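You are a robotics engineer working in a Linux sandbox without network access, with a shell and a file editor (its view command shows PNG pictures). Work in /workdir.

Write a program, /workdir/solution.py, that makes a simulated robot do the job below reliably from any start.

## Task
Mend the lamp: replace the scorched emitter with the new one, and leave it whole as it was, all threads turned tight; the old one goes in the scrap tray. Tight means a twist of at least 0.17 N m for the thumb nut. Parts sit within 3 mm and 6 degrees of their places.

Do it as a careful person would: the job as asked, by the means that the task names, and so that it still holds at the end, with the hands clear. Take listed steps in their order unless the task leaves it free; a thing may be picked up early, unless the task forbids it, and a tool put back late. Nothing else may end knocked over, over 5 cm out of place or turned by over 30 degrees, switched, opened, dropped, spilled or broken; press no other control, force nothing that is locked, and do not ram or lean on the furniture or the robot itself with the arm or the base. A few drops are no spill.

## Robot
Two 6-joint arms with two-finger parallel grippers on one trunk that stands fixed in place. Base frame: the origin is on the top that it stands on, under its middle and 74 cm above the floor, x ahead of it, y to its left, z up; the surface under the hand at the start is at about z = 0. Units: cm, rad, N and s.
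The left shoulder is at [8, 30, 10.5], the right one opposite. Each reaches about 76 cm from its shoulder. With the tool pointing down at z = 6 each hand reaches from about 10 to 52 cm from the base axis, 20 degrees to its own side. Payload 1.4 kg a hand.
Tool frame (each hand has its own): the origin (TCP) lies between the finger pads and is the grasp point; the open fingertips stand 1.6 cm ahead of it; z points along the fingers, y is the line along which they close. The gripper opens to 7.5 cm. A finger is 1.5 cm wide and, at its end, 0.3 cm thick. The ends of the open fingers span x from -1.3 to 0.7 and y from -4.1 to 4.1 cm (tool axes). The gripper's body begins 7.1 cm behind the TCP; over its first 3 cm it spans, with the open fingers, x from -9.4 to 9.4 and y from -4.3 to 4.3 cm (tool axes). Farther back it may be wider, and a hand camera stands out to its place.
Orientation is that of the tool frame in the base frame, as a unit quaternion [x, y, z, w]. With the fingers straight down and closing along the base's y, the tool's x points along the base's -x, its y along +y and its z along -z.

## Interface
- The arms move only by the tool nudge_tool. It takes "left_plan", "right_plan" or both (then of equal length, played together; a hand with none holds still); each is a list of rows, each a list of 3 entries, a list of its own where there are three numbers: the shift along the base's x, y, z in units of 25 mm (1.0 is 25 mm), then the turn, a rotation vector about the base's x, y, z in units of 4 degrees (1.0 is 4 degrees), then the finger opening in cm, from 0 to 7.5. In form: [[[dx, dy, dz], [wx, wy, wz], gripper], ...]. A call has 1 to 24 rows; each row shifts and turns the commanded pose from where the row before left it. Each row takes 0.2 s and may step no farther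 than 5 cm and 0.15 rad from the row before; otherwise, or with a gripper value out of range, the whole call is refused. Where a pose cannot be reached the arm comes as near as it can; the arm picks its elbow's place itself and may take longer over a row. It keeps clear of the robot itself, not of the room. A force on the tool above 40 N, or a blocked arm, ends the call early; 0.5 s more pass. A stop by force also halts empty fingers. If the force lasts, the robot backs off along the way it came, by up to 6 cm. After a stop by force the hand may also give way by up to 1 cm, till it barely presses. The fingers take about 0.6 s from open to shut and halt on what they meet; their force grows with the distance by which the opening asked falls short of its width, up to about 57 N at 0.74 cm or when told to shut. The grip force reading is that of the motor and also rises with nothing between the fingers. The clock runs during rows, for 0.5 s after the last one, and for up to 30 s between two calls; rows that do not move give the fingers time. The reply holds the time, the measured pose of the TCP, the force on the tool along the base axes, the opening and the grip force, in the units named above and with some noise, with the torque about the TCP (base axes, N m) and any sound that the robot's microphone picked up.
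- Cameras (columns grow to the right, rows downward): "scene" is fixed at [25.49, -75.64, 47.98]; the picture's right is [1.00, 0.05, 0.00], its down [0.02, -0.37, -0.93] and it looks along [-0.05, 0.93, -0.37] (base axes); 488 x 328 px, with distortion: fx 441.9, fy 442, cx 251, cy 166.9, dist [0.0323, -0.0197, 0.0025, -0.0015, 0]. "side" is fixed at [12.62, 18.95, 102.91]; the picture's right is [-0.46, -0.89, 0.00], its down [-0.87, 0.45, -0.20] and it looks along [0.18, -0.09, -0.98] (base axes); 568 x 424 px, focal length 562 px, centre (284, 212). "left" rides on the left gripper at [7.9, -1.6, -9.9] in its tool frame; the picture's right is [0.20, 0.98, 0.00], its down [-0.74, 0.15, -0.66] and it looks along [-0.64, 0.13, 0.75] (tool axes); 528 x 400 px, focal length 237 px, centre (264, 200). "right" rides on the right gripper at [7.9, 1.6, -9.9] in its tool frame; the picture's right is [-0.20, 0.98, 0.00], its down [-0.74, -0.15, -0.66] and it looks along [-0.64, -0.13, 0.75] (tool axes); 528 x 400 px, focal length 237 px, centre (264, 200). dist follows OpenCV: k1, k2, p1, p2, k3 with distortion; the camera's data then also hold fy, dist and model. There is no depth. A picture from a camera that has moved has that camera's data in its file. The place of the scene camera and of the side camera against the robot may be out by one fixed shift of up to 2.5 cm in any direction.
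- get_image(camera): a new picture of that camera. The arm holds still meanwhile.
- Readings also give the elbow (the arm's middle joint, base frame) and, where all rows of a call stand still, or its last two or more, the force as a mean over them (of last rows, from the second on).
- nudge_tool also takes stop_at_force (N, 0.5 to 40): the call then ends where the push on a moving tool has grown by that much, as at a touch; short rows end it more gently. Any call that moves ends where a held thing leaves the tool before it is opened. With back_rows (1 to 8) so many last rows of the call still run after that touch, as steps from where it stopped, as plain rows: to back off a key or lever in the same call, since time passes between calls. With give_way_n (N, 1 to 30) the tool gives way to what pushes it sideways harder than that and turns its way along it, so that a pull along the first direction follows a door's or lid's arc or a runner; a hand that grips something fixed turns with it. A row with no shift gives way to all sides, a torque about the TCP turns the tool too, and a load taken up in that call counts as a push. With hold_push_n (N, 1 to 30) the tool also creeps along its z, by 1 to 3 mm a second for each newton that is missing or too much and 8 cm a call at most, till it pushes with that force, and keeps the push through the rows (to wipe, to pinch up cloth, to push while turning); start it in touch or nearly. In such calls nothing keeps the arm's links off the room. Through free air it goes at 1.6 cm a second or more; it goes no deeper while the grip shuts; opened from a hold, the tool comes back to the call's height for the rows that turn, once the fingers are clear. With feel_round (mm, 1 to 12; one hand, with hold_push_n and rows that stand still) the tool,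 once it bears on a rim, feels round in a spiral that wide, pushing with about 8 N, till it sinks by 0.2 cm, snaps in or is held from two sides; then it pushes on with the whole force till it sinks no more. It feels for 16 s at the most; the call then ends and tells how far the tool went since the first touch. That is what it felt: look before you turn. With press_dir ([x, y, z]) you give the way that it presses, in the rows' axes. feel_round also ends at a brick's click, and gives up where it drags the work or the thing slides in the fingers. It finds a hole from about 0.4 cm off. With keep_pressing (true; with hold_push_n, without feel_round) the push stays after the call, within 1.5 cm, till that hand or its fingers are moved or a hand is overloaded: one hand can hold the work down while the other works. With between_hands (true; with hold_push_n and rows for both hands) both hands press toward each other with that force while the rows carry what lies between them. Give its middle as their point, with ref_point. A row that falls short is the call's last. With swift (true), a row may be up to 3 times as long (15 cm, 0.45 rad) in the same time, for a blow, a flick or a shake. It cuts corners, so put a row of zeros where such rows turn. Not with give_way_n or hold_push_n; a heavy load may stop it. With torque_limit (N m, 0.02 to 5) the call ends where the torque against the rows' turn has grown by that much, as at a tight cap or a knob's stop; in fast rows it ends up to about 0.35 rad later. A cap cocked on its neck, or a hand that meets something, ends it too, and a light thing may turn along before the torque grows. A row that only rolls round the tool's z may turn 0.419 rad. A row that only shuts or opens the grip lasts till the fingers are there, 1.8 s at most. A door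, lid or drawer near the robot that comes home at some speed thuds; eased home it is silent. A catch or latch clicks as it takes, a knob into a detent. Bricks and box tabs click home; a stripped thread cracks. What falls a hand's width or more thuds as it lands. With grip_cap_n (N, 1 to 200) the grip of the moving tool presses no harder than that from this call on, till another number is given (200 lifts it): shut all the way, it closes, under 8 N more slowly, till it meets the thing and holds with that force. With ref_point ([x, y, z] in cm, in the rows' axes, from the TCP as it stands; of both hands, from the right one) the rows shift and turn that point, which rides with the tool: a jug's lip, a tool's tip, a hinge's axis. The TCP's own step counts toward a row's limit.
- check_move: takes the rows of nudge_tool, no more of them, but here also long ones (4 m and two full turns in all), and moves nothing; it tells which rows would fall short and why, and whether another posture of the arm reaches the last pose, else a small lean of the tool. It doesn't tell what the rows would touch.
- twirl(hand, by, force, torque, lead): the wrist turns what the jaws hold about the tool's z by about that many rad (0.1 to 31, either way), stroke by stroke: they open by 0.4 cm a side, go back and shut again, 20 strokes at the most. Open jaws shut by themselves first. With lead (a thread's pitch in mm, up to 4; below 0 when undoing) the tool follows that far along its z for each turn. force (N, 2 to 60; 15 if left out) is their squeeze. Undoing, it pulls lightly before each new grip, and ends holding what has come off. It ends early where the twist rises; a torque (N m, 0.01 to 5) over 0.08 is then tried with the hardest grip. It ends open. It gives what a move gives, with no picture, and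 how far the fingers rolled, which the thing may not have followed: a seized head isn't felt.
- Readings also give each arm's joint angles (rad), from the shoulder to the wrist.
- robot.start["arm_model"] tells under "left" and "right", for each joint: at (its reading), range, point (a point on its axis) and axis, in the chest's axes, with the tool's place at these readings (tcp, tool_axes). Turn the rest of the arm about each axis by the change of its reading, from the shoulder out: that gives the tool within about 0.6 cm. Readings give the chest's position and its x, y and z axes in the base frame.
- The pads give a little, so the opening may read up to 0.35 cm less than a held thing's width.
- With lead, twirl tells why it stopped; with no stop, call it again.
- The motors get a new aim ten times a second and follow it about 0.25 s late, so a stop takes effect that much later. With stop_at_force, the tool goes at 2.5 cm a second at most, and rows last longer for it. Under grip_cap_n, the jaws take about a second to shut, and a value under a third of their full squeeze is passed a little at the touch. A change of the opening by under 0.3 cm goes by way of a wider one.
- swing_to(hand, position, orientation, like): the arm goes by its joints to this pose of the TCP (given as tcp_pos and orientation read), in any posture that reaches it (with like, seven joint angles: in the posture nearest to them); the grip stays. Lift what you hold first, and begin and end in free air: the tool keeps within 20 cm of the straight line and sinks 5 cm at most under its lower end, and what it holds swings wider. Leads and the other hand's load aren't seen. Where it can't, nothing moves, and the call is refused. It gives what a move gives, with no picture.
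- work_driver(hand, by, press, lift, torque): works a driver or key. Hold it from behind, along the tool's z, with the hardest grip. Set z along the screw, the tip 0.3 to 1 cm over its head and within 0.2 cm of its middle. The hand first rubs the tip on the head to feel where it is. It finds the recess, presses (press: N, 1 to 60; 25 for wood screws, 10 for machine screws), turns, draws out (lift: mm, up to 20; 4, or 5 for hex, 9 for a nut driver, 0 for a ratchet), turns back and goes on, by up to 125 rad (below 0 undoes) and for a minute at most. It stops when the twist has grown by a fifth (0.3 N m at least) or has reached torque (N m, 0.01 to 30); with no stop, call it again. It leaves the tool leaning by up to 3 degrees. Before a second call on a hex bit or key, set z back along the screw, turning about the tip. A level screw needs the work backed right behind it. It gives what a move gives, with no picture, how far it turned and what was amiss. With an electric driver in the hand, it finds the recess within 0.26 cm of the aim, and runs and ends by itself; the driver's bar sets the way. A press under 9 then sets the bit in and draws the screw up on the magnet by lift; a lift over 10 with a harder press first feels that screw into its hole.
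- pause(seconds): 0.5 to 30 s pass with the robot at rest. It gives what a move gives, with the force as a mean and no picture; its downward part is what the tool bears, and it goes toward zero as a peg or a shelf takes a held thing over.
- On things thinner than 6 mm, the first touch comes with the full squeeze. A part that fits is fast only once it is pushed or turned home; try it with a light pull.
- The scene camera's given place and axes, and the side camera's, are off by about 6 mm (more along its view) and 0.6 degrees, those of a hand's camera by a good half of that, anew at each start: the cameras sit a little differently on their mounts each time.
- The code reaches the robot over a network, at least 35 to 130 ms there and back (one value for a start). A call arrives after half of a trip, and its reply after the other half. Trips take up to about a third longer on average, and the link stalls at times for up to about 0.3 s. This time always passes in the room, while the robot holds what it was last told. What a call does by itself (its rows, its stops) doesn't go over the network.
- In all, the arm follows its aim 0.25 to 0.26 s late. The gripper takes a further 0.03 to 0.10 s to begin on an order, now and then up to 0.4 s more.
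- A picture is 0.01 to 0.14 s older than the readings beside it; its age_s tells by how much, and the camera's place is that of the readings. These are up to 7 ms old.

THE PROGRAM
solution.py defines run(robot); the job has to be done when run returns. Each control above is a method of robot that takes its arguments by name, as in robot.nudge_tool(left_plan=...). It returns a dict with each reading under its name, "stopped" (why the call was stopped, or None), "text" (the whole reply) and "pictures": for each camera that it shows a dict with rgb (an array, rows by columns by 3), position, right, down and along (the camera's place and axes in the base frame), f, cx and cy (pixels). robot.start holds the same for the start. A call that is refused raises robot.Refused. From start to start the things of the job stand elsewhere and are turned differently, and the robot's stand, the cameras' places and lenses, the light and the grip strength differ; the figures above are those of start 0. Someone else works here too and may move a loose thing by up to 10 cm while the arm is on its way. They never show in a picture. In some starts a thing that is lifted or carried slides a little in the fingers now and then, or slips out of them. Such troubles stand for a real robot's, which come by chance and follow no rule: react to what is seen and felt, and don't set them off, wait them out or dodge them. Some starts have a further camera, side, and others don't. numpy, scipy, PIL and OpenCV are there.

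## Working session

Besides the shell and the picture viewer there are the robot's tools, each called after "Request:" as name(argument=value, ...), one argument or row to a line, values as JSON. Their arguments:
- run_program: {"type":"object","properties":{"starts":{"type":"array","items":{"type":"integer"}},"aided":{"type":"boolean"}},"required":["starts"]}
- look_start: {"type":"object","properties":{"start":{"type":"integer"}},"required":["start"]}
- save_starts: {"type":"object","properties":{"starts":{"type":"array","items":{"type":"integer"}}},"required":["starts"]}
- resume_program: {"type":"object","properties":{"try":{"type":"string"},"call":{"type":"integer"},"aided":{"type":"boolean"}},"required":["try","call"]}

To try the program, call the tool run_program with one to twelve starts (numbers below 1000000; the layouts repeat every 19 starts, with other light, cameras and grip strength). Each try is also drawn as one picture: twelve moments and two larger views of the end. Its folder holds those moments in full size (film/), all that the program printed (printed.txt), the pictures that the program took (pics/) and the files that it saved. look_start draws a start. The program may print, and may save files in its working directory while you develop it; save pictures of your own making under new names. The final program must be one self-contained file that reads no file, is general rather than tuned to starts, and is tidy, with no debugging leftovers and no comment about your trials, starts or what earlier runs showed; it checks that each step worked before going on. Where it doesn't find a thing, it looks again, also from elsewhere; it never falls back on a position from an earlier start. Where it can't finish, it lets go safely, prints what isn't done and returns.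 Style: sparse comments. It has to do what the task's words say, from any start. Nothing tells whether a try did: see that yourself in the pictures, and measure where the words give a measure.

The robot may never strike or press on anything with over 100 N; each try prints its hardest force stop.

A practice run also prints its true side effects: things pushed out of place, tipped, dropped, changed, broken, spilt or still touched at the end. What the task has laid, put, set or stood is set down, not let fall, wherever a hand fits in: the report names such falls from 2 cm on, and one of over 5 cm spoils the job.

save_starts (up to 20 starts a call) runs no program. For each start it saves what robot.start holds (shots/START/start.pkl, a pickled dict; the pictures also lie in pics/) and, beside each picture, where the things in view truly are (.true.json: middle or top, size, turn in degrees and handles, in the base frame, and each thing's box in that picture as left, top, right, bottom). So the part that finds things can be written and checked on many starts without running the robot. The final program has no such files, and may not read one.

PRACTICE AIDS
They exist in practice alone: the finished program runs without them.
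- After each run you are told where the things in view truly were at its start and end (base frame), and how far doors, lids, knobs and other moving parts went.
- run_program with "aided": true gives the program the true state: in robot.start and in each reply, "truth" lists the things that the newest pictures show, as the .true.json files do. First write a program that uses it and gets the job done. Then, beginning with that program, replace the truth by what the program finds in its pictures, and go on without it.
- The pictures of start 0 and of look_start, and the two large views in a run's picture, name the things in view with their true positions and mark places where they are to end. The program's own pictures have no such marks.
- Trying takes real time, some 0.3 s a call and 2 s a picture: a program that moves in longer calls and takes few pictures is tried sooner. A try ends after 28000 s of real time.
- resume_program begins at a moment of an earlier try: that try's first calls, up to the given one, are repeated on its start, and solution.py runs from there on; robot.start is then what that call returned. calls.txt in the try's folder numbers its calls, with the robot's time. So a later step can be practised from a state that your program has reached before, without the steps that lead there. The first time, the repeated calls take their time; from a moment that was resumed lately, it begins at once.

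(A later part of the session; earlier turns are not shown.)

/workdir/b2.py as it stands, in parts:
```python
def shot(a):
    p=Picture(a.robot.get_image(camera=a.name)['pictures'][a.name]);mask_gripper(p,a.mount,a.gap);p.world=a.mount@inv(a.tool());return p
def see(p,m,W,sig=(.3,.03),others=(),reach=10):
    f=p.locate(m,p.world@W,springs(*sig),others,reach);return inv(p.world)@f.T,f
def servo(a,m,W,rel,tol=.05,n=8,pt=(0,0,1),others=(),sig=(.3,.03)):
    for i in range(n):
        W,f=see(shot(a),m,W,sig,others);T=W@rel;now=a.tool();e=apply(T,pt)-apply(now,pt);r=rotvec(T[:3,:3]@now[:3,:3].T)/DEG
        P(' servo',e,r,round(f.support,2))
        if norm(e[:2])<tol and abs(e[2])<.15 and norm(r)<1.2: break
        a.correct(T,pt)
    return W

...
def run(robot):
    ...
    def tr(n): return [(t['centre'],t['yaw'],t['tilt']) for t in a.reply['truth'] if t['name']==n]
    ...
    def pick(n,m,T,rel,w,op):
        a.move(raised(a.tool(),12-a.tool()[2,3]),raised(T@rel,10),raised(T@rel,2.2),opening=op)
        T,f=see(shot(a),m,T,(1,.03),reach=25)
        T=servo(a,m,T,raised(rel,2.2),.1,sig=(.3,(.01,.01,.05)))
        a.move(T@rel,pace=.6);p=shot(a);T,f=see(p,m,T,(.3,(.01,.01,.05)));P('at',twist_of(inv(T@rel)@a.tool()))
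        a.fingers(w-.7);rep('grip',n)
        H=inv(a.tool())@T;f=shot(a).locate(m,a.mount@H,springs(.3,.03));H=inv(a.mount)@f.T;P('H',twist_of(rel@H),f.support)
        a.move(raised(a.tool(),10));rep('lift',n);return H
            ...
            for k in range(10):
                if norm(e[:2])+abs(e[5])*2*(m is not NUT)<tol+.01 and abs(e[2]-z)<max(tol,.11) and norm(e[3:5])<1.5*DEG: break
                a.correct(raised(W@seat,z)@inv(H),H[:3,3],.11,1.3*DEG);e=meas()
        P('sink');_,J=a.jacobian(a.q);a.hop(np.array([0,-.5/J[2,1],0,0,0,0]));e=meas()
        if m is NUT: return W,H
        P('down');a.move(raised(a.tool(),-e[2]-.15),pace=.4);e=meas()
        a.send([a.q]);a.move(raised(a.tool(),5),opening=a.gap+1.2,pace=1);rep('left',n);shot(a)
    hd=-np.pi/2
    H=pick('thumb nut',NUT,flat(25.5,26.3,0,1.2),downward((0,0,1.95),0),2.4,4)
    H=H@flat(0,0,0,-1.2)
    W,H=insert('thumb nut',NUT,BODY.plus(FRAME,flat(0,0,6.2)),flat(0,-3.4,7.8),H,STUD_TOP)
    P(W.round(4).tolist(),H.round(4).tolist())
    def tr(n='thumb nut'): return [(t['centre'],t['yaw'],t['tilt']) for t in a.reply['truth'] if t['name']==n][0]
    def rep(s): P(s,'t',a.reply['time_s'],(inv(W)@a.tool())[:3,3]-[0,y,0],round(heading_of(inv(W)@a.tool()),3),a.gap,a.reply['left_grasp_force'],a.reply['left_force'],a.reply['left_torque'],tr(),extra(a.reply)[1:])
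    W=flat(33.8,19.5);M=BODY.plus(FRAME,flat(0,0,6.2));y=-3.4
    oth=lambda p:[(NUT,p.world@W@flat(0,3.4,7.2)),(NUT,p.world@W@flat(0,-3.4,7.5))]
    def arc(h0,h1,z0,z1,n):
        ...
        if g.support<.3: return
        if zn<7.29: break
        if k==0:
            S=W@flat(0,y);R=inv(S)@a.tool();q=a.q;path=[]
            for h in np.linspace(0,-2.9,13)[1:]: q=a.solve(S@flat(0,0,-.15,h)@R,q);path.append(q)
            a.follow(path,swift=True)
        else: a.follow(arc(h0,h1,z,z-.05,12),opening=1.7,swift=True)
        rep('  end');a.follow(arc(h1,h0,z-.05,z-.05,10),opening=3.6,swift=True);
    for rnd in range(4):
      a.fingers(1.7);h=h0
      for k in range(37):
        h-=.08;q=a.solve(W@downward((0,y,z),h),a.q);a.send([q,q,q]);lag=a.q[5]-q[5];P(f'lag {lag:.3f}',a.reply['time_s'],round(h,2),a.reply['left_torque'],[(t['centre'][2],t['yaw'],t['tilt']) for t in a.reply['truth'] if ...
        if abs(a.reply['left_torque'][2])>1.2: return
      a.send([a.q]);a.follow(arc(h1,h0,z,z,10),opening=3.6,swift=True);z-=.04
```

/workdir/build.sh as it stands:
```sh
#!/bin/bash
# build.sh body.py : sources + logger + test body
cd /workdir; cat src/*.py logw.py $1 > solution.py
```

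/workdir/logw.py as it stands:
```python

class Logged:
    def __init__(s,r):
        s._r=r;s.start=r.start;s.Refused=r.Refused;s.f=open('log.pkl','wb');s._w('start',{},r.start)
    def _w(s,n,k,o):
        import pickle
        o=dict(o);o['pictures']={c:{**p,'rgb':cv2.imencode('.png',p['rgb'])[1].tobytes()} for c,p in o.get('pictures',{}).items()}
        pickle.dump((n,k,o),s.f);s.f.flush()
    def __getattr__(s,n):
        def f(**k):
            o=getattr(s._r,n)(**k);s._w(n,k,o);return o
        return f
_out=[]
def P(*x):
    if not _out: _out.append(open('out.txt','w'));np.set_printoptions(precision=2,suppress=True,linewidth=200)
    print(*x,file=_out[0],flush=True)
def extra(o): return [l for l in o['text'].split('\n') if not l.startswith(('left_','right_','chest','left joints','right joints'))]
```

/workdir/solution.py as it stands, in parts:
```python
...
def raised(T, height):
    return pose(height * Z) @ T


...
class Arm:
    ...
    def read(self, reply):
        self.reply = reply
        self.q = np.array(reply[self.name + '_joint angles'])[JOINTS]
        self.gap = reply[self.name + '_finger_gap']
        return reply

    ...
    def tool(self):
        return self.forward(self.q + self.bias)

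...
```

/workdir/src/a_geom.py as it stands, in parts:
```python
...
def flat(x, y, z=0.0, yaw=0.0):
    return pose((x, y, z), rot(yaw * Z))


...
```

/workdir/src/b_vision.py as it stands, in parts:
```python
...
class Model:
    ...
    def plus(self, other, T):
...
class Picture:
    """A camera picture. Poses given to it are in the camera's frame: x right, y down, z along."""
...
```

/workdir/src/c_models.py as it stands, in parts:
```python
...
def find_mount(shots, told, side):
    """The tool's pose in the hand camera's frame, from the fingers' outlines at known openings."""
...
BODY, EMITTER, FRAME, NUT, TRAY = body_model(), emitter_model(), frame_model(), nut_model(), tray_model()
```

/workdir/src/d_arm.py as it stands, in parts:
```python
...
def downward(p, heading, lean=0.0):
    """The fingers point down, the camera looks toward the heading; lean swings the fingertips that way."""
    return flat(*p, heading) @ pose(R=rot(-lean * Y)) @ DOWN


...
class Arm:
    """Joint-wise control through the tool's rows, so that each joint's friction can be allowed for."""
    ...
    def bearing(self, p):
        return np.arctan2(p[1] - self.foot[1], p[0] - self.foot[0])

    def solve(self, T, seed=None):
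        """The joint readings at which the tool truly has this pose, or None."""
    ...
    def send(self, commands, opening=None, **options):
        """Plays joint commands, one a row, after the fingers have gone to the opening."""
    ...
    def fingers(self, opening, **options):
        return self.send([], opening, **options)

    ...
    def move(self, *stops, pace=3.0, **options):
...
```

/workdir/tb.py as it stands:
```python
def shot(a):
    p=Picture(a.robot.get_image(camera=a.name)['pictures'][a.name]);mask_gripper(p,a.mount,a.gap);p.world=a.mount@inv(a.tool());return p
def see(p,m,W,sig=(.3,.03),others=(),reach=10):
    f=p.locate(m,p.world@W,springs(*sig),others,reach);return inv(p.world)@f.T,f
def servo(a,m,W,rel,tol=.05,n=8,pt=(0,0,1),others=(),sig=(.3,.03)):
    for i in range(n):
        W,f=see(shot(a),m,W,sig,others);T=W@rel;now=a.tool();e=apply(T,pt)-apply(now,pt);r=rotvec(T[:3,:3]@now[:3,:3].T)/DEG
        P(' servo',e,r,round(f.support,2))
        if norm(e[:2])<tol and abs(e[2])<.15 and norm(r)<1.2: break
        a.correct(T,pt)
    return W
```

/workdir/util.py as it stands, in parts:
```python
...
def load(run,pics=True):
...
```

```bash
cd /workdir; python3 - <<'E'
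from dev import *
L=load(17,False);last=None
for i,(n,k,o) in enumerate(L[:14]):
    t=[(t['centre'],t['yaw'],t['tilt']) for t in o['truth'] if t['name'] in('thumb nut',)]
    if t!=last: print(i,n,o.get('time_s'),o.get('left_tcp_pos'),t)
    last=t
E
cat > body.py <<'E'
def run(robot):
    robot=Logged(robot)
    c=[t['centre'] for t in robot.start['truth'] if t['name']=='window frame'][0]
    a=Arm(robot,'left' if c[1]>0 else 'right');n=a.name
    a.mount=find_mount([(Picture(robot.start['pictures'][n]),a.gap)],a.mount,a.side).T
    W=flat(*c[:2]);M=BODY.plus(FRAME,flat(0,0,6.2)).plus(NUT,flat(0,3.4,7.2)).plus(NUT,flat(0,-3.4,7.2));y=3.4*a.side;b=a.bearing(c)
    a.opening=3.6
    a.move(downward((*(a.foot+(26,0)),14),0),downward((c[0],c[1]+y,13),b))
    W,f=see(shot(a),M,W,(1,.1),reach=30)
    a.move(W@downward((0,y,11),b));W=servo(a,M,W,downward((0,y,11),b),.1);z=9.15
    a.move(W@downward((0,y,z),b),pace=1);W=servo(a,M,W,downward((0,y,z),b),.1)
    a.fingers(1.7);h=b;q0=a.q.copy();sg=np.sign(a.axes[5,2])
    def go(d):
        nonlocal h
        h+=d;q=a.solve(W@downward((0,y,z),h),a.q);a.send([q,q,q]);lag=(a.q[5]-q[5])*sg
        P(f'{h-b:.3f} at {(a.q[5]-q0[5])*sg:.3f} lag {lag:.3f}',a.reply[n+'_torque'],a.reply[n+'_force'],[(t['centre'][2],t['yaw'],t['tilt']) for t in a.reply['truth'] if t['name'] in('thumb nut','window frame')],extra(a.reply)[1:])
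    for k in range(8): go(.02)
    for k in range(5): go(.1)
    for k in range(55):
        go(-.04)
        if abs(a.reply[n+'_torque'][2])>1.5: break
E
cat tb.py body.py > b2.py; ./build.sh b2.py
```

```text
0 start 1022.0 [33.96, 22.86, 9.5] [([33.8, 22.9, 7.9], -100.0, 0), ([25.5, 26.3, 0.8], -136.0, 0)]
3 nudge_tool 1026.0 [25.49, 26.44, 3.98] [([33.8, 22.9, 7.9], -100.0, 0), ([18.8, 25.8, 0.8], 177.0, 0)]
```

Request:
run_program(
  starts=[102,103],
  aided=true,
)

```text
start 102: the program ran to its end; ended at 97 s after 85 calls; force stops 0; side effects: lamp nut1 is still touched; picture: runs/018_start102/film.png
truly, at the start (base frame, cm): new emitter middle [20.3, -13.7, 0.6], turned 155.0 degrees; window frame middle [28.8, -5.5, 6.7], turned -90.0 degrees; thumb nut middle [28.8, -2.1, 7.9], turned -90.0 degrees; thumb nut middle [28.8, -8.9, 7.9], turned -90.0 degrees; scorched emitter middle [28.8, -5.5, 5.6], turned -90.0 degrees; lamp scrap top [30.9, -28.0, 0.4], turned -153.0 degrees; scrap tray middle [30.9, -28.0, 1.5], turned -153.0 degrees; leaflet middle [59.7, -13.1, 13.3], turned -91.0 degrees; dosing tip middle [35.8, -60.3, 2.6], turned -90.0 degrees; check valve middle [25.8, -59.5, 1.5], turned -90.0 degrees; dosing tip middle [35.8, -64.5, 2.6], turned -90.0 degrees; tip board middle [35.8, -64.5, 0.9], turned -90.0 degrees; check valve middle [26.4, -64.5, 1.5], turned -90.0 degrees
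truly, at the end (base frame, cm): new emitter middle [20.3, -13.7, 0.6], turned 155.0 degrees; window frame middle [28.8, -5.5, 6.7], turned -90.0 degrees; thumb nut middle [28.8, -2.1, 7.9], turned -90.0 degrees; thumb nut middle [28.8, -8.9, 7.9], turned -90.0 degrees; scorched emitter middle [28.8, -5.5, 5.6], turned -90.0 degrees; lamp scrap top [30.9, -28.0, 0.4], turned -153.0 degrees; scrap tray middle [30.9, -28.0, 1.5], turned -153.0 degrees; leaflet middle [59.7, -13.1, 13.3], turned -91.0 degrees

start 103: the program ran to its end; ended at 98 s after 82 calls; force stops 0; side effects: lamp nut0 is still touched; picture: runs/018_start103/film.png
truly, at the start (base frame, cm): new emitter middle [18.5, 13.6, 0.6], turned 22.0 degrees; window frame middle [33.8, 19.5, 6.7], turned -90.0 degrees; thumb nut middle [33.8, 22.9, 7.9], turned -90.0 degrees; thumb nut middle [33.8, 16.1, 7.9], turned -90.0 degrees; scorched emitter middle [33.8, 19.5, 5.6], turned -90.0 degrees; lamp scrap top [34.8, -9.5, 0.4], turned -90.0 degrees; dosing tip middle [40.8, -35.3, 2.6], turned -90.0 degrees; dosing tip middle [40.8, -39.5, 2.6], turned -90.0 degrees; check valve middle [30.8, -34.5, 1.5], turned -90.0 degrees; tip board middle [40.8, -39.5, 0.9], turned -90.0 degrees; leaflet middle [55.9, 22.2, 13.3], turned -84.0 degrees; check valve middle [31.4, -39.5, 1.5], turned -90.0 degrees; dosing tip middle [40.8, -43.7, 2.6], turned -90.0 degrees; check valve middle [30.8, -44.5, 1.5], turned -90.0 degrees; scrap tray middle [34.8, -9.5, 1.5], turned -90.0 degrees; leaflet middle [62.7, -62.5, 13.3], turned -90.0 degrees
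truly, at the end (base frame, cm): new emitter middle [18.5, 13.6, 0.6], turned 22.0 degrees; window frame middle [33.8, 19.5, 6.7], turned -90.0 degrees; thumb nut middle [33.8, 22.9, 7.9], turned -87.0 degrees; thumb nut middle [33.8, 16.1, 7.9], turned -90.0 degrees; scorched emitter middle [33.8, 19.5, 5.6], turned -90.0 degrees; lamp scrap top [34.8, -9.5, 0.4], turned -90.0 degrees; dosing tip middle [40.8, -35.3, 2.6], turned -90.0 degrees; dosing tip middle [40.8, -39.5, 2.6], turned -90.0 degrees; check valve middle [30.8, -34.5, 1.5], turned -90.0 degrees; tip board middle [40.8, -39.5, 0.9], turned -90.0 degrees; check valve middle [31.4, -39.5, 1.5], turned -90.0 degrees; dosing tip middle [40.8, -43.7, 2.6], turned -90.0 degrees; check valve middle [30.8, -44.5, 1.5], turned -90.0 degrees; leaflet middle [55.9, 22.2, 13.3], turned -84.0 degrees; scrap tray middle [34.8, -9.5, 1.5], turned -90.0 degrees; leaflet middle [62.7, -62.5, 13.3], turned -90.0 degrees
```

```bash
cd /workdir; ls runs; cut -c1-150 runs/018*102/out.txt
```

```text
002_start0
003_start2
004_start2
006_start106
007_start101
007_start3
007_start6
007_start7
008_start2
008_start3
009_start2
009_start3
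010_start2
010_start3
011_start106
012_start106
013_start106
014_start106
015_start106
016_start106
017_start106
018_start102
018_start103
 servo [-0.01 -0.14  0.05] [ 0.28  0.2  -0.46] 0.69
 servo [0.08 0.02 0.03] [0.74 0.14 0.17] 0.68
 servo [-0.14 -0.17 -0.13] [0.2  0.64 0.03] 0.68
 servo [-0.18  0.14  0.2 ] [0.19 0.03 0.52] 0.66
 servo [ 0.12 -0.08  0.1 ] [-0.02 -0.11 -0.37] 0.67
 servo [-0.14 -0.06  0.12] [ 0.18  0.65 -0.13] 0.66
 servo [-0.02  0.06  0.09] [ 0.44  0.34 -0.14] 0.68
0.020 at 0.002 lag -0.019 [-0.02, -0.02, -0.09] [0.0, 0.7, 1.0] [(6.7, -90.0, 0), (7.9, -90.0, 0), (7.9, -90.0, 0)] []
0.040 at 0.003 lag -0.035 [0.0, -0.06, -0.23] [-0.7, -1.1, 0.6] [(6.7, -90.0, 0), (7.9, -90.0, 0), (7.9, -90.0, 0)] []
0.060 at 0.007 lag -0.049 [0.02, -0.1, -0.34] [-0.9, 0.1, 0.4] [(6.7, -90.0, 0), (7.9, -90.0, 0), (7.9, -90.0, 0)] []
0.080 at 0.023 lag -0.050 [-0.15, -0.12, -0.34] [-1.3, 0.9, 0.5] [(6.7, -90.0, 0), (7.9, -90.0, 0), (7.9, -89.0, 0)] []
0.100 at 0.031 lag -0.060 [-0.12, -0.16, -0.4] [-0.5, 2.7, 0.3] [(6.7, -90.0, 0), (7.9, -90.0, 0), (7.9, -89.0, 0)] []
0.120 at 0.047 lag -0.061 [-0.09, -0.23, -0.4] [-1.1, 0.6, 0.0] [(6.7, -90.0, 0), (7.9, -90.0, 0), (7.9, -88.0, 0)] []
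0.140 at 0.066 lag -0.060 [-0.12, -0.24, -0.4] [0.7, 1.9, 1.4] [(6.7, -90.0, 0), (7.9, -90.0, 0), (7.9, -87.0, 0)] []
0.160 at 0.084 lag -0.059 [-0.08, -0.21, -0.39] [-0.8, 1.0, 0.5] [(6.7, -90.0, 0), (7.9, -90.0, 0), (7.9, -86.0, 0)] []
0.260 at 0.176 lag -0.055 [-0.07, -0.3, -0.34] [-0.9, 1.6, -0.4] [(6.7, -90.0, 0), (7.9, -90.0, 0), (8.0, -80.0, 0)] []
0.360 at 0.274 lag -0.045 [0.0, -0.32, -0.27] [0.3, 1.6, 0.0] [(6.7, -90.0, 0), (7.9, -90.0, 0), (8.0, -74.0, 0)] []
0.460 at 0.370 lag -0.038 [0.01, -0.37, -0.14] [1.7, 3.2, 1.2] [(6.7, -90.0, 0), (7.9, -90.0, 0), (8.0, -68.0, 0)] []
0.560 at 0.469 lag -0.028 [-0.06, -0.26, -0.1] [1.5, 2.8, 2.0] [(6.7, -90.0, 0), (7.9, -90.0, 0), (8.0, -61.0, 0)] []
0.660 at 0.553 lag -0.033 [0.14, -0.37, -0.04] [1.0, 2.8, 1.1] [(6.7, -90.0, 0), (7.9, -90.0, 0), (8.0, -56.0, 0)] []
0.620 at 0.551 lag 0.001 [-0.01, -0.18, 0.04] [2.4, 2.1, 1.2] [(6.7, -90.0, 0), (7.9, -90.0, 0), (8.0, -56.0, 0)] []
0.580 at 0.534 lag 0.020 [0.08, 0.15, 0.09] [2.9, 0.4, 0.1] [(6.7, -90.0, 0), (7.9, -90.0, 0), (8.0, -57.0, 0)] []
0.540 at 0.506 lag 0.027 [-0.05, 0.2, 0.12] [1.4, 0.8, 0.3] [(6.7, -90.0, 0), (7.9, -90.0, 0), (8.0, -58.0, 0)] []
0.500 at 0.468 lag 0.025 [-0.08, 0.22, 0.09] [1.5, 0.0, -0.1] [(6.7, -90.0, 0), (7.9, -90.0, 0), (8.0, -61.0, 0)] []
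0.460 at 0.436 lag 0.028 [-0.07, 0.26, 0.08] [-0.1, -0.7, -1.1] [(6.7, -90.0, 0), (7.9, -90.0, 0), (8.0, -62.0, 0)] []
0.420 at 0.405 lag 0.033 [-0.09, 0.22, 0.1] [-0.9, -1.6, -0.8] [(6.7, -90.0, 0), (7.9, -90.0, 0), (8.0, -64.0, 0)] []
0.380 at 0.368 lag 0.031 [-0.07, 0.2, 0.14] [-1.2, -2.3, -1.6] [(6.7, -90.0, 0), (7.9, -90.0, 0), (8.0, -66.0, 0)] []
0.340 at 0.333 lag 0.031 [-0.05, 0.22, 0.21] [-0.3, -0.8, -2.1] [(6.7, -90.0, 0), (7.9, -90.0, 0), (8.0, -69.0, 0)] []
0.300 at 0.302 lag 0.036 [-0.01, 0.21, 0.18] [-1.6, -3.6, -2.6] [(6.7, -90.0, 0), (7.9, -90.0, 0), (8.0, -71.0, 0)] []
0.260 at 0.270 lag 0.039 [-0.05, 0.21, 0.19] [-0.5, -2.0, -1.4] [(6.7, -90.0, 0), (7.9, -90.0, 0), (8.0, -73.0, 0)] []
0.220 at 0.234 lag 0.038 [0.03, 0.26, 0.3] [-0.7, -4.0, -2.2] [(6.7, -90.0, 0), (7.9, -90.0, 0), (8.0, -75.0, 0)] []
0.180 at 0.201 lag 0.040 [0.01, 0.15, 0.27] [-2.0, -2.7, -2.0] [(6.7, -90.0, 0), (7.9, -90.0, 0), (8.0, -77.0, 0)] []
0.140 at 0.167 lag 0.041 [0.0, 0.13, 0.3] [-2.0, -3.1, -2.6] [(6.7, -90.0, 0), (7.9, -90.0, 0), (8.0, -78.0, 0)] []
0.100 at 0.136 lag 0.045 [-0.05, 0.07, 0.28] [-2.8, -2.9, -1.4] [(6.7, -90.0, 0), (7.9, -90.0, 0), (8.0, -80.0, 0)] []
0.060 at 0.106 lag 0.050 [-0.05, 0.07, 0.33] [-3.0, -2.2, -2.9] [(6.7, -90.0, 0), (7.9, -90.0, 0), (8.0, -81.0, 0)] []
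0.020 at 0.070 lag 0.049 [0.0, 0.02, 0.34] [-2.7, -2.6, -2.5] [(6.7, -90.0, 0), (7.9, -90.0, 0), (8.0, -83.0, 0)] []
-0.020 at 0.033 lag 0.047 [-0.02, 0.07, 0.3] [-2.6, -1.7, -2.0] [(6.7, -90.0, 0), (7.9, -90.0, 0), (8.0, -84.0, 0)] []
-0.060 at 0.003 lag 0.052 [-0.07, 0.05, 0.43] [-2.3, -1.7, -2.6] [(6.7, -90.0, 0), (7.9, -90.0, 0), (7.9, -86.0, 0)] []
-0.100 at -0.033 lag 0.051 [-0.04, -0.02, 0.4] [-2.8, -2.8, 0.9] [(6.7, -90.0, 0), (7.9, -90.0, 0), (7.9, -88.0, 0)] []
-0.140 at -0.063 lag 0.057 [-0.01, 0.01, 0.38] [-3.4, -2.2, -0.2] [(6.7, -90.0, 0), (7.9, -90.0, 0), (7.9, -90.0, 0)] []
-0.180 at -0.089 lag 0.066 [0.04, 0.01, 0.53] [-1.9, -2.2, -0.2] [(6.7, -90.0, 0), (7.9, -90.0, 0), (7.9, -90.0, 0)] []
-0.220 at -0.112 lag 0.078 [0.02, 0.03, 0.68] [-2.3, -2.1, -1.0] [(6.7, -90.0, 0), (7.9, -90.0, 0), (7.9, -90.0, 0)] []
-0.260 at -0.145 lag 0.080 [0.01, 0.07, 0.64] [-2.3, -1.2, -0.4] [(6.7, -90.0, 0), (7.9, -90.0, 0), (7.9, -90.0, 0)] []
-0.300 at -0.187 lag 0.073 [-0.01, 0.01, 0.59] [-1.3, -1.6, 0.4] [(6.7, -90.0, 0), (7.9, -90.0, 0), (7.9, -90.0, 0)] []
-0.340 at -0.222 lag 0.073 [-0.01, -0.01, 0.58] [-1.5, -1.1, -1.1] [(6.7, -90.0, 0), (7.9, -90.0, 0), (7.9, -90.0, 0)] []
-0.380 at -0.265 lag 0.065 [0.0, 0.04, 0.52] [-1.5, -1.1, 0.8] [(6.7, -90.0, 0), (7.9, -90.0, 0), (7.9, -90.0, 0)] []
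-0.420 at -0.302 lag 0.063 [0.03, -0.05, 0.52] [-1.7, -1.1, -0.2] [(6.7, -90.0, 0), (7.9, -90.0, 0), (7.9, -90.0, 0)] []
-0.460 at -0.344 lag 0.056 [0.08, -0.03, 0.44] [-1.0, -1.1, -0.2] [(6.7, -90.0, 0), (7.9, -90.0, 0), (7.9, -90.0, 0)] []
-0.500 at -0.384 lag 0.052 [0.04, -0.02, 0.35] [-1.3, -0.4, 0.7] [(6.7, -90.0, 0), (7.9, -90.0, 0), (7.9, -90.0, 0)] []
-0.540 at -0.426 lag 0.045 [0.09, -0.03, 0.25] [-0.3, -0.6, -0.6] [(6.7, -90.0, 0), (7.9, -90.0, 0), (7.9, -90.0, 0)] []
-0.580 at -0.461 lag 0.045 [0.07, 0.0, 0.29] [0.9, 0.0, 0.2] [(6.7, -90.0, 0), (7.9, -90.0, 0), (7.9, -90.0, 0)] []
-0.620 at -0.492 lag 0.050 [0.03, -0.02, 0.3] [0.8, 1.3, 0.6] [(6.7, -90.0, 0), (7.9, -90.0, 0), (7.9, -90.0, 0)] []
-0.660 at -0.519 lag 0.058 [0.01, 0.03, 0.46] [3.3, 2.9, 1.8] [(6.7, -90.0, 0), (7.9, -90.0, 0), (7.9, -90.0, 0)] []
-0.700 at -0.539 lag 0.074 [0.01, 0.06, 0.57] [3.7, 3.1, 3.4] [(6.7, -90.0, 0), (7.9, -90.0, 0), (7.9, -90.0, 0)] []
-0.740 at -0.567 lag 0.082 [0.01, 0.05, 0.66] [4.2, 2.3, 3.2] [(6.7, -90.0, 0), (7.9, -90.0, 0), (7.9, -90.0, 0)] []
-0.780 at -0.602 lag 0.083 [0.02, 0.01, 0.65] [3.4, 2.8, 2.2] [(6.7, -90.0, 0), (7.9, -90.0, 0), (7.9, -90.0, 0)] []
-0.820 at -0.642 lag 0.078 [0.15, 0.01, 0.65] [3.6, 2.4, 3.0] [(6.7, -90.0, 0), (7.9, -90.0, 0), (7.9, -90.0, 0)] []
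-0.860 at -0.681 lag 0.075 [0.06, 0.01, 0.56] [4.1, 2.9, 2.6] [(6.7, -90.0, 0), (7.9, -90.0, 0), (7.9, -90.0, 0)] []
-0.900 at -0.721 lag 0.072 [0.08, -0.01, 0.53] [2.1, 1.0, 2.4] [(6.7, -90.0, 0), (7.9, -90.0, 0), (7.9, -90.0, 0)] []
-0.940 at -0.772 lag 0.057 [0.1, 0.01, 0.44] [3.3, 2.0, 1.4] [(6.7, -90.0, 0), (7.9, -90.0, 0), (7.9, -90.0, 0)] []
-0.980 at -0.808 lag 0.057 [0.09, -0.03, 0.42] [2.8, 1.5, 3.2] [(6.7, -90.0, 0), (7.9, -90.0, 0), (7.9, -90.0, 0)] []
-1.020 at -0.848 lag 0.054 [0.05, -0.02, 0.4] [2.7, 3.2, 2.8] [(6.7, -90.0, 0), (7.9, -90.0, 0), (7.9, -90.0, 0)] []
-1.060 at -0.896 lag 0.042 [0.06, -0.03, 0.28] [2.5, 1.2, 2.2] [(6.7, -90.0, 0), (7.9, -90.0, 0), (7.9, -90.0, 0)] []
-1.100 at -0.932 lag 0.043 [0.02, 0.02, 0.29] [4.6, 1.3, 1.7] [(6.7, -90.0, 0), (7.9, -90.0, 0), (7.9, -90.0, 0)] []
-1.140 at -0.965 lag 0.047 [0.09, 0.05, 0.33] [5.5, 1.0, 1.7] [(6.7, -90.0, 0), (7.9, -90.0, 0), (7.9, -90.0, 0)] []
-1.180 at -0.990 lag 0.059 [0.02, 0.07, 0.42] [4.0, 1.8, 2.5] [(6.7, -90.0, 0), (7.9, -90.0, 0), (7.9, -90.0, 0)] []
-1.220 at -1.016 lag 0.070 [0.05, 0.06, 0.63] [4.4, 2.4, 2.4] [(6.7, -90.0, 0), (7.9, -90.0, 0), (7.9, -90.0, 0)] []
-1.260 at -1.044 lag 0.079 [0.04, 0.09, 0.64] [3.8, 1.5, 2.6] [(6.7, -90.0, 0), (7.9, -90.0, 0), (7.9, -90.0, 0)] []
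-1.300 at -1.075 lag 0.086 [0.08, -0.06, 0.66] [3.5, 0.4, 2.1] [(6.7, -90.0, 0), (7.9, -90.0, 0), (7.9, -90.0, 0)] []
-1.340 at -1.117 lag 0.081 [0.11, -0.06, 0.6] [3.1, 1.1, 1.9] [(6.7, -90.0, 0), (7.9, -90.0, 0), (7.9, -90.0, 0)] []
-1.380 at -1.168 lag 0.068 [-0.06, -0.03, 0.6] [3.0, 1.5, 2.6] [(6.7, -90.0, 0), (7.9, -90.0, 0), (7.9, -90.0, 0)] []
-1.420 at -1.201 lag 0.073 [0.03, -0.08, 0.56] [3.7, 2.4, 1.7] [(6.7, -90.0, 0), (7.9, -90.0, 0), (7.9, -90.0, 0)] []
-1.460 at -1.246 lag 0.066 [0.01, -0.08, 0.52] [3.0, 1.8, 1.7] [(6.7, -90.0, 0), (7.9, -90.0, 0), (7.9, -90.0, 0)] []
-1.500 at -1.293 lag 0.058 [-0.02, -0.07, 0.49] [2.2, 2.5, 2.3] [(6.7, -90.0, 0), (7.9, -90.0, 0), (7.9, -90.0, 0)] []
-1.540 at -1.334 lag 0.055 [0.04, -0.1, 0.4] [2.4, 2.1, 2.0] [(6.7, -90.0, 0), (7.9, -90.0, 0), (7.9, -90.0, 0)] []
```

```bash
cd /workdir; grep -v servo runs/018*103/out.txt | cut -c1-150 | awk 'NR<9 || NR>18' | sed 's/(6.7, -90.0, 0), //' | head -50; python3 - <<'E'
from util import *
for r in ('runs/018_start102','runs/018_start103'):
    L=load(r,False);print([L[-1][2][k] for k in L[-1][2] if 'grasp' in k or 'gap' in k])
E
```

```text
0.020 at 0.003 lag -0.019 [-0.1, 0.02, -0.09] [-0.2, 1.1, -0.2] [(7.9, -90.0, 0), (7.9, -90.0, 0)] []
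0.040 at 0.009 lag -0.031 [-0.08, 0.02, -0.19] [-0.3, 0.1, -0.2] [(7.9, -90.0, 0), (7.9, -90.0, 0)] []
0.060 at 0.030 lag -0.027 [-0.07, 0.14, -0.18] [3.1, -0.5, 0.1] [(7.9, -90.0, 0), (7.9, -90.0, 0)] []
0.080 at 0.040 lag -0.035 [-0.1, 0.07, -0.19] [0.5, 1.3, 0.6] [(7.9, -90.0, 0), (7.9, -90.0, 0)] []
0.100 at 0.059 lag -0.033 [-0.06, 0.14, -0.19] [1.1, 1.3, 0.2] [(7.9, -90.0, 0), (7.9, -90.0, 0)] []
0.120 at 0.075 lag -0.034 [-0.07, 0.14, -0.21] [1.9, 0.8, -0.2] [(7.9, -90.0, 0), (7.9, -90.0, 0)] []
0.140 at 0.091 lag -0.036 [-0.06, 0.1, -0.23] [2.6, 0.5, 2.3] [(7.9, -90.0, 0), (7.9, -90.0, 0)] []
0.160 at 0.103 lag -0.041 [-0.03, 0.04, -0.29] [0.9, -0.3, 0.1] [(7.9, -90.0, 0), (7.9, -90.0, 0)] []
0.420 at 0.408 lag 0.038 [0.06, 0.07, 0.2] [1.0, -1.2, 0.4] [(8.0, -70.0, 0), (7.9, -90.0, 0)] []
0.380 at 0.370 lag 0.034 [0.1, 0.04, 0.22] [-0.7, 0.3, -0.5] [(8.0, -72.0, 0), (7.9, -90.0, 0)] []
0.340 at 0.337 lag 0.036 [0.02, 0.06, 0.25] [0.3, -0.3, -0.7] [(8.0, -74.0, 0), (7.9, -90.0, 0)] []
0.300 at 0.307 lag 0.041 [0.09, 0.02, 0.25] [-0.7, 0.3, 1.0] [(8.0, -76.0, 0), (7.9, -90.0, 0)] []
0.260 at 0.272 lag 0.041 [0.01, 0.07, 0.27] [-1.9, 1.2, -0.4] [(8.0, -77.0, 0), (7.9, -90.0, 0)] []
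0.220 at 0.242 lag 0.046 [-0.01, 0.03, 0.31] [-2.5, 1.1, -0.2] [(8.0, -79.0, 0), (7.9, -90.0, 0)] []
0.180 at 0.208 lag 0.047 [-0.01, 0.07, 0.31] [-0.4, -0.1, 0.8] [(8.0, -81.0, 0), (7.9, -90.0, 0)] []
0.140 at 0.176 lag 0.049 [0.02, 0.08, 0.35] [-1.3, 0.8, -1.0] [(8.0, -82.0, 0), (7.9, -90.0, 0)] []
0.100 at 0.141 lag 0.049 [-0.01, 0.02, 0.38] [-1.6, 0.7, -1.1] [(8.0, -84.0, 0), (7.9, -90.0, 0)] []
0.060 at 0.108 lag 0.051 [-0.07, 0.01, 0.35] [-0.9, 0.2, 0.0] [(7.9, -86.0, 0), (7.9, -90.0, 0)] []
0.020 at 0.073 lag 0.051 [-0.04, 0.0, 0.39] [-1.0, 0.0, -0.2] [(7.9, -88.0, 0), (7.9, -90.0, 0)] []
-0.020 at 0.044 lag 0.056 [-0.05, -0.01, 0.43] [-1.1, 1.4, 0.0] [(7.9, -90.0, 0), (7.9, -90.0, 0)] []
-0.060 at 0.014 lag 0.061 [0.02, 0.04, 0.49] [-1.6, -0.4, 0.7] [(7.9, -90.0, 0), (7.9, -90.0, 0)] []
-0.100 at -0.016 lag 0.066 [-0.06, -0.01, 0.52] [-1.2, 0.6, -0.1] [(7.9, -90.0, 0), (7.9, -90.0, 0)] []
-0.140 at -0.058 lag 0.058 [0.04, -0.04, 0.46] [-2.4, 1.0, -0.1] [(7.9, -90.0, 0), (7.9, -90.0, 0)] []
-0.180 at -0.091 lag 0.060 [-0.08, -0.06, 0.44] [-1.8, 0.7, -0.3] [(7.9, -90.0, 0), (7.9, -90.0, 0)] []
-0.220 at -0.128 lag 0.058 [-0.06, -0.05, 0.42] [-0.1, 0.5, -0.4] [(7.9, -90.0, 0), (7.9, -90.0, 0)] []
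-0.260 at -0.169 lag 0.052 [-0.12, -0.11, 0.36] [-0.9, 0.7, 0.7] [(7.9, -90.0, 0), (7.9, -90.0, 0)] []
-0.300 at -0.206 lag 0.050 [-0.03, 0.02, 0.38] [1.2, 0.2, 0.7] [(7.9, -90.0, 0), (7.9, -90.0, 0)] []
-0.340 at -0.248 lag 0.043 [-0.03, -0.03, 0.31] [1.5, -0.2, 1.8] [(7.9, -90.0, 0), (7.9, -90.0, 0)] []
-0.380 at -0.288 lag 0.038 [-0.03, -0.02, 0.24] [0.8, -0.5, 1.3] [(7.9, -90.0, 0), (7.9, -90.0, 0)] []
-0.420 at -0.323 lag 0.038 [0.05, -0.07, 0.22] [1.6, -0.6, 1.2] [(7.9, -90.0, 0), (7.9, -90.0, 0)] []
-0.460 at -0.356 lag 0.040 [0.02, -0.08, 0.24] [2.1, -1.2, 2.5] [(7.9, -90.0, 0), (7.9, -90.0, 0)] []
-0.500 at -0.384 lag 0.047 [0.01, -0.08, 0.33] [2.0, -1.9, 1.4] [(7.9, -90.0, 0), (7.9, -90.0, 0)] []
-0.540 at -0.409 lag 0.058 [0.04, -0.04, 0.41] [3.8, -1.6, 3.6] [(7.9, -90.0, 0), (7.9, -90.0, 0)] []
-0.580 at -0.440 lag 0.062 [0.09, 0.04, 0.47] [4.0, -1.7, 2.8] [(7.9, -90.0, 0), (7.9, -90.0, 0)] []
-0.620 at -0.470 lag 0.067 [0.08, -0.05, 0.46] [4.0, -1.8, 2.4] [(7.9, -90.0, 0), (7.9, -90.0, 0)] []
-0.660 at -0.512 lag 0.061 [0.04, -0.09, 0.46] [3.1, -2.2, 2.2] [(7.9, -90.0, 0), (7.9, -90.0, 0)] []
-0.700 at -0.548 lag 0.060 [0.11, -0.08, 0.48] [3.2, -2.6, 3.3] [(7.9, -90.0, 0), (7.9, -90.0, 0)] []
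-0.740 at -0.607 lag 0.037 [0.0, -0.08, 0.15] [2.5, -1.7, 2.9] [(7.9, -90.0, 0), (7.9, -90.0, 0)] []
-0.780 at -0.648 lag 0.032 [0.08, 0.06, 0.18] [4.4, -2.4, 2.8] [(7.9, -90.0, 0), (7.9, -90.0, 0)] []
-0.820 at -0.677 lag 0.039 [0.08, -0.09, 0.21] [2.9, -2.9, 3.4] [(7.9, -90.0, 0), (7.9, -90.0, 0)] []
-0.860 at -0.709 lag 0.043 [0.13, -0.16, 0.23] [2.7, -2.7, 3.1] [(7.9, -90.0, 0), (7.9, -90.0, 0)] []
-0.900 at -0.742 lag 0.046 [0.1, -0.01, 0.27] [4.0, -3.2, 2.9] [(7.9, -90.0, 0), (7.9, -90.0, 0)] []
-0.940 at -0.780 lag 0.045 [0.04, -0.01, 0.29] [3.5, -3.3, 4.2] [(7.9, -90.0, 0), (7.9, -90.0, 0)] []
-0.980 at -0.841 lag 0.020 [0.04, -0.03, -0.01] [0.8, -0.2, -1.1] [(8.0, -87.0, 0), (7.9, -90.0, 0)] []
-1.020 at -0.876 lag 0.022 [0.04, -0.04, 0.01] [2.9, -3.5, 1.5] [(7.9, -87.0, 0), (7.9, -90.0, 0)] []
-1.060 at -0.918 lag 0.017 [0.04, 0.06, 0.06] [4.7, -3.8, 2.4] [(7.9, -87.0, 0), (7.9, -90.0, 0)] []
-1.100 at -0.951 lag 0.020 [0.06, -0.04, 0.04] [2.1, -4.2, 1.9] [(7.9, -87.0, 0), (7.9, -90.0, 0)] []
-1.140 at -0.988 lag 0.021 [0.05, -0.02, 0.04] [2.6, -4.2, 2.3] [(7.9, -87.0, 0), (7.9, -90.0, 0)] []
-1.180 at -1.023 lag 0.023 [0.0, 0.0, 0.09] [3.2, -3.4, 1.7] [(7.9, -87.0, 0), (7.9, -90.0, 0)] []
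-1.220 at -1.060 lag 0.023 [0.03, 0.02, 0.07] [3.7, -4.5, 1.9] [(7.9, -87.0, 0), (7.9, -90.0, 0)] []
[7.49, 0.0, 2.28, 44.2]
[1.67, 0.2, 7.49, 0.0]
```

```bash
cd /workdir; python3 - <<'E'
s=open('runs/017_start106/solution.py').read();s=s[s.index('def run(robot)'):]
s=s.replace("    H=pick('thumb nut',NUT,flat(25.5,26.3,0,1.2)","    a.move(raised(a.tool(),3),downward((25.5,26.3,12),1.2),downward((25.5,26.3,7),1.2));c=tr('thumb nut')[-1][0];P(c)\n    H=pick('thumb nut',NUT,flat(*c[:2],0,1.2)")
s=s.replace("range(4)","range(3)").replace(">1.2: return",">.5: return")
open('body.py','w').write(s)
E
cat tb.py r106.py body.py > b2.py; ./build.sh b2.py
```

```text
(no output)
```

Request:
resume_program(
  try="016_start106",
  call=637,
  aided=true,
)

```text
start 106: the program ran to its end; ended at 1107 s after 83 calls; force stops 0; side effects: none; picture: runs/019_start106/film.png
truly, at the start (base frame, cm): new emitter middle [39.0, 28.8, 0.6], turned 58.0 degrees; window frame middle [33.8, 19.5, 6.7], turned -90.0 degrees; thumb nut middle [33.8, 22.9, 7.9], turned -90.0 degrees; thumb nut middle [33.8, 16.1, 7.9], turned -90.0 degrees; scorched emitter middle [33.8, 19.5, 5.6], turned -90.0 degrees; lamp scrap top [34.8, -9.5, 0.4], turned -90.0 degrees; dosing tip middle [40.8, -35.3, 2.6], turned -90.0 degrees; dosing tip middle [40.8, -39.5, 2.6], turned -90.0 degrees; check valve middle [30.8, -34.5, 1.5], turned -90.0 degrees; tip board middle [40.8, -39.5, 0.9], turned -90.0 degrees; check valve middle [31.4, -39.5, 1.5], turned -90.0 degrees; dosing tip middle [40.8, -43.7, 2.6], turned -90.0 degrees; check valve middle [30.8, -44.5, 1.5], turned -90.0 degrees; scrap tray middle [34.8, -9.5, 1.5], turned -90.0 degrees; leaflet middle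 [64.6, 17.8, 13.3], turned -82.0 degrees; leaflet middle [62.7, -62.5, 13.3], turned -90.0 degrees
truly, at the end (base frame, cm): new emitter middle [33.8, 19.5, 5.6], turned -90.0 degrees; window frame middle [33.8, 19.5, 6.7], turned -90.0 degrees; thumb nut middle [33.8, 22.9, 7.9], turned -100.0 degrees; thumb nut middle [18.8, 25.8, 0.8], turned 177.0 degrees; scorched emitter middle [30.3, 4.4, 0.6], turned -91.0 degrees; lamp scrap top [34.8, -9.5, 0.4], turned -90.0 degrees; dosing tip middle [40.8, -35.3, 2.6], turned -90.0 degrees; dosing tip middle [40.8, -39.5, 2.6], turned -90.0 degrees; check valve middle [30.8, -34.5, 1.5], turned -90.0 degrees; tip board middle [40.8, -39.5, 0.9], turned -90.0 degrees; check valve middle [31.4, -39.5, 1.5], turned -90.0 degrees; dosing tip middle [40.8, -43.7, 2.6], turned -90.0 degrees; check valve middle [30.8, -44.5, 1.5], turned -90.0 degrees; scrap tray middle [34.8, -9.5, 1.5], turned -90.0 degrees; leaflet middle [64.6, 17.8, 13.3], turned -82.0 degrees; leaflet middle [62.7, -62.5, 13.3], turned -90.0 degrees
```

```bash
cd /workdir; cat runs/019*/out.txt | cut -c1-130 | tail -n +2 | grep -v "servo\|^\[\[\|lag\|  end" | head -30;  echo; grep lag runs/019*/out.txt | cut -c1-170 | awk 'NR%3==0 || !/\[\]$/' | head -40; tail -3 runs/019*/out.txt
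```

```text
[25.5, 26.3, 0.8]
at [ 0.13  0.89 -0.39 -0.03  0.01 -0.  ]
grip t 1046.3 [28.44 25.05  2.43] 1.65 [0.4, -0.2, 1.9] [([33.8, 22.9, 7.9], -100.0, 0), ([18.8, 25.8, 0.8], 177.0, 0)] []
H [-0.    0.05  0.31 -0.01 -0.01 -0.  ] 0.07334648992173813
lift t 1048.4 [28.26 25.03 12.52] 1.65 [0.3, 0.4, -2.2] [([33.8, 22.9, 7.9], -100.0, 0), ([18.8, 25.8, 0.8], 177.0, 0)] []
  err [-0.34  0.52  1.25] [-1.57  0.16 -0.34] 0.45 0.8 [-4.9, 1.5, -2.9] [([33.8, 22.9, 7.9], -100.0, 0), ([18.8, 25.8, 0.8], 177.
  err [-0.14 -0.27  0.68] [-0.21 -2.67 -0.21] 0.27 0.78 [0.5, -0.3, -0.3] [([33.8, 22.9, 7.9], -100.0, 0), ([18.8, 25.8, 0.8], 177
  err [-0.04  0.26  1.02] [-1.97  0.3   0.22] 0.39 0.83 [-1.9, 0.4, -1.2] [([33.8, 22.9, 7.9], -100.0, 0), ([18.8, 25.8, 0.8], 177
  err [-0.09 -0.3   1.18] [-2.92 -1.61 -0.29] 0.39 0.8 [-2.0, 0.5, -1.0] [([33.8, 22.9, 7.9], -100.0, 0), ([18.8, 25.8, 0.8], 177.
  err [0.08 0.03 0.63] [-2.56 -1.45 -0.06] 0.41 0.81 [0.4, 0.1, 1.3] [([33.8, 22.9, 7.9], -100.0, 0), ([18.8, 25.8, 0.8], 177.0, 0
  err [ 0.04 -0.05  0.56] [-1.28  1.89  0.05] 0.36 0.73 [-0.4, 0.2, 0.1] [([33.8, 22.9, 7.9], -100.0, 0), ([18.8, 25.8, 0.8], 177.
  err [0.05 0.14 0.29] [-1.42 -0.99 -0.15] 0.39 0.77 [0.2, 0.5, 0.8] [([33.8, 22.9, 7.9], -100.0, 0), ([18.8, 25.8, 0.8], 177.0, 0
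  err [ 0.05 -0.04  0.4 ] [-1.41 -0.82 -0.29] 0.4 0.77 [-2.6, 0.9, -1.3] [([33.8, 22.9, 7.9], -100.0, 0), ([18.8, 25.8, 0.8], 177.
  err [ 0.02 -0.17  0.5 ] [-1.83  1.35 -0.04] 0.45 0.75 [-1.1, 0.8, -0.9] [([33.8, 22.9, 7.9], -100.0, 0), ([18.8, 25.8, 0.8], 177
  err [0.   0.14 0.17] [-1.13  0.49 -0.13] 0.38 0.76 [0.3, -0.2, 0.5] [([33.8, 22.9, 7.9], -100.0, 0), ([18.8, 25.8, 0.8], 177.0, 
  err [-0.09 -0.1   0.37] [-1.05  1.2  -0.26] 0.39 0.74 [-1.0, 1.3, -1.3] [([33.8, 22.9, 7.9], -100.0, 0), ([18.8, 25.8, 0.8], 177
  err [-0.04  0.18  0.15] [-0.56  1.56  0.22] 0.38 0.75 [1.2, -0.1, -0.3] [([33.8, 22.9, 7.9], -100.0, 0), ([18.8, 25.8, 0.8], 177
  err [-0.14 -0.05  0.28] [-0.98  0.49 -0.1 ] 0.3 0.73 [0.4, -0.5, -1.0] [([33.8, 22.9, 7.9], -100.0, 0), ([18.8, 25.8, 0.8], 177.
  err [-0.02 -0.26  0.58] [ 1.84 -1.12  0.18] 0.39 0.76 [-1.0, -0.3, -0.3] [([33.8, 22.9, 7.9], -100.0, 0), ([18.8, 25.8, 0.8], 17
  err [-0.01 -0.2   0.63] [-0.63  0.35  0.09] 0.46 0.78 [1.6, -0.7, 0.1] [([33.8, 22.9, 7.9], -100.0, 0), ([18.8, 25.8, 0.8], 177.
  err [-0.05 -0.17  0.44] [-0.3   0.91 -0.17] 0.42 0.78 [1.2, -0.5, -0.9] [([33.8, 22.9, 7.9], -100.0, 0), ([18.8, 25.8, 0.8], 177
  err [-0.03 -0.19  0.38] [-1.42  0.94  0.28] 0.42 0.77 [-0.2, -1.2, 0.7] [([33.8, 22.9, 7.9], -100.0, 0), ([18.8, 25.8, 0.8], 177
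  err [-0.02 -0.19  0.31] [ 0.45 -0.11  0.2 ] 0.41 0.76 [1.1, -1.2, -0.2] [([33.8, 22.9, 7.9], -100.0, 0), ([18.8, 25.8, 0.8], 177
  err [-0.03 -0.17  0.27] [-0.2  -0.05  0.1 ] 0.37 0.76 [-1.1, 0.9, -0.2] [([33.8, 22.9, 7.9], -100.0, 0), ([18.8, 25.8, 0.8], 177
  err [-0.05 -0.26  0.31] [-0.64  0.78  0.02] 0.41 0.74 [-0.3, 0.1, -0.6] [([33.8, 22.9, 7.9], -100.0, 0), ([18.8, 25.8, 0.8], 177
  err [-0.08 -0.12  0.18] [-1.63  1.33 -0.13] 0.41 0.74 [0.3, 0.5, 0.1] [([33.8, 22.9, 7.9], -100.0, 0), ([18.8, 25.8, 0.8], 177.0
  err [-0.1  -0.3   0.17] [-1.66  0.51 -0.04] 0.39 0.73 [0.8, -1.2, 0.5] [([33.8, 22.9, 7.9], -100.0, 0), ([18.8, 25.8, 0.8], 177.
  err [-0.07 -0.38  0.22] [-2.22  0.17  0.06] 0.38 0.72 [0.2, 0.9, -0.9] [([33.8, 22.9, 7.9], -100.0, 0), ([18.8, 25.8, 0.8], 177.
  err [-0.09 -0.07  0.05] [-1.5  -0.12  0.03] 0.37 0.74 [-0.9, 0.4, -0.3] [([33.8, 22.9, 7.9], -100.0, 0), ([18.8, 25.8, 0.8], 177
  err [-0.08 -0.41  0.13] [-2.44  0.5  -0.16] 0.42 0.71 [0.0, 0.1, 0.6] [([33.8, 22.9, 7.9], -100.0, 0), ([18.8, 25.8, 0.8], 177.0

0 nut [-0.02 -3.4   7.62] 0.37
  end t 1101.8 [-1.63  0.47 10.45] -1.643 1.65 0.1 [-3.6, -0.8, -1.8] [0.03, -0.06, 0.07] ([33.8, 22.9, 7.9], -100.0, 0) []
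1 nut [ 0.02 -3.4   7.75] 0.12
```

```bash
cd /workdir; python3 - <<'E'
s=open('body.py').read()
s=s.replace("downward((25.5,26.3,7),1.2));","downward((25.5,26.3,4),1.2));a.move(raised(a.tool(),3));").replace("flat(*c[:2],0,1.2)","flat(*c[:2],0,0)")
open('body.py','w').write(s)
E
cat tb.py r106.py body.py > b2.py; ./build.sh b2.py
```

```text
(no output)
```

Request:
resume_program(
  try="016_start106",
  call=637,
  aided=true,
)

```text
start 106: the program ran to its end; ended at 1197 s after 107 calls; force stops 0; side effects: lamp nut1 is still touched; picture: runs/020_start106/film.png
truly, at the start (base frame, cm): new emitter middle [39.0, 28.8, 0.6], turned 58.0 degrees; window frame middle [33.8, 19.5, 6.7], turned -90.0 degrees; thumb nut middle [33.8, 22.9, 7.9], turned -90.0 degrees; thumb nut middle [33.8, 16.1, 7.9], turned -90.0 degrees; scorched emitter middle [33.8, 19.5, 5.6], turned -90.0 degrees; lamp scrap top [34.8, -9.5, 0.4], turned -90.0 degrees; dosing tip middle [40.8, -35.3, 2.6], turned -90.0 degrees; dosing tip middle [40.8, -39.5, 2.6], turned -90.0 degrees; check valve middle [30.8, -34.5, 1.5], turned -90.0 degrees; tip board middle [40.8, -39.5, 0.9], turned -90.0 degrees; check valve middle [31.4, -39.5, 1.5], turned -90.0 degrees; dosing tip middle [40.8, -43.7, 2.6], turned -90.0 degrees; check valve middle [30.8, -44.5, 1.5], turned -90.0 degrees; scrap tray middle [34.8, -9.5, 1.5], turned -90.0 degrees; leaflet middle [64.6, 17.8, 13.3], turned -82.0 degrees; leaflet middle [62.7, -62.5, 13.3], turned -90.0 degrees
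truly, at the end (base frame, cm): new emitter middle [33.8, 19.5, 5.6], turned -90.0 degrees; window frame middle [33.7, 19.5, 6.7], turned -90.0 degrees; thumb nut middle [33.8, 22.9, 7.9], turned -100.0 degrees; thumb nut middle [33.8, 16.1, 7.9], turned -147.0 degrees; scorched emitter middle [30.3, 4.4, 0.6], turned -91.0 degrees; lamp scrap top [34.8, -9.5, 0.4], turned -90.0 degrees; dosing tip middle [40.8, -35.3, 2.6], turned -90.0 degrees; dosing tip middle [40.8, -39.5, 2.6], turned -90.0 degrees; check valve middle [30.8, -34.5, 1.5], turned -90.0 degrees; tip board middle [40.8, -39.5, 0.9], turned -90.0 degrees; check valve middle [31.4, -39.5, 1.5], turned -90.0 degrees; dosing tip middle [40.8, -43.7, 2.6], turned -90.0 degrees; check valve middle [30.8, -44.5, 1.5], turned -90.0 degrees; scrap tray middle [34.8, -9.5, 1.5], turned -90.0 degrees; leaflet middle [64.6, 17.8, 13.3], turned -82.0 degrees; leaflet middle [62.7, -62.5, 13.3], turned -90.0 degrees
```

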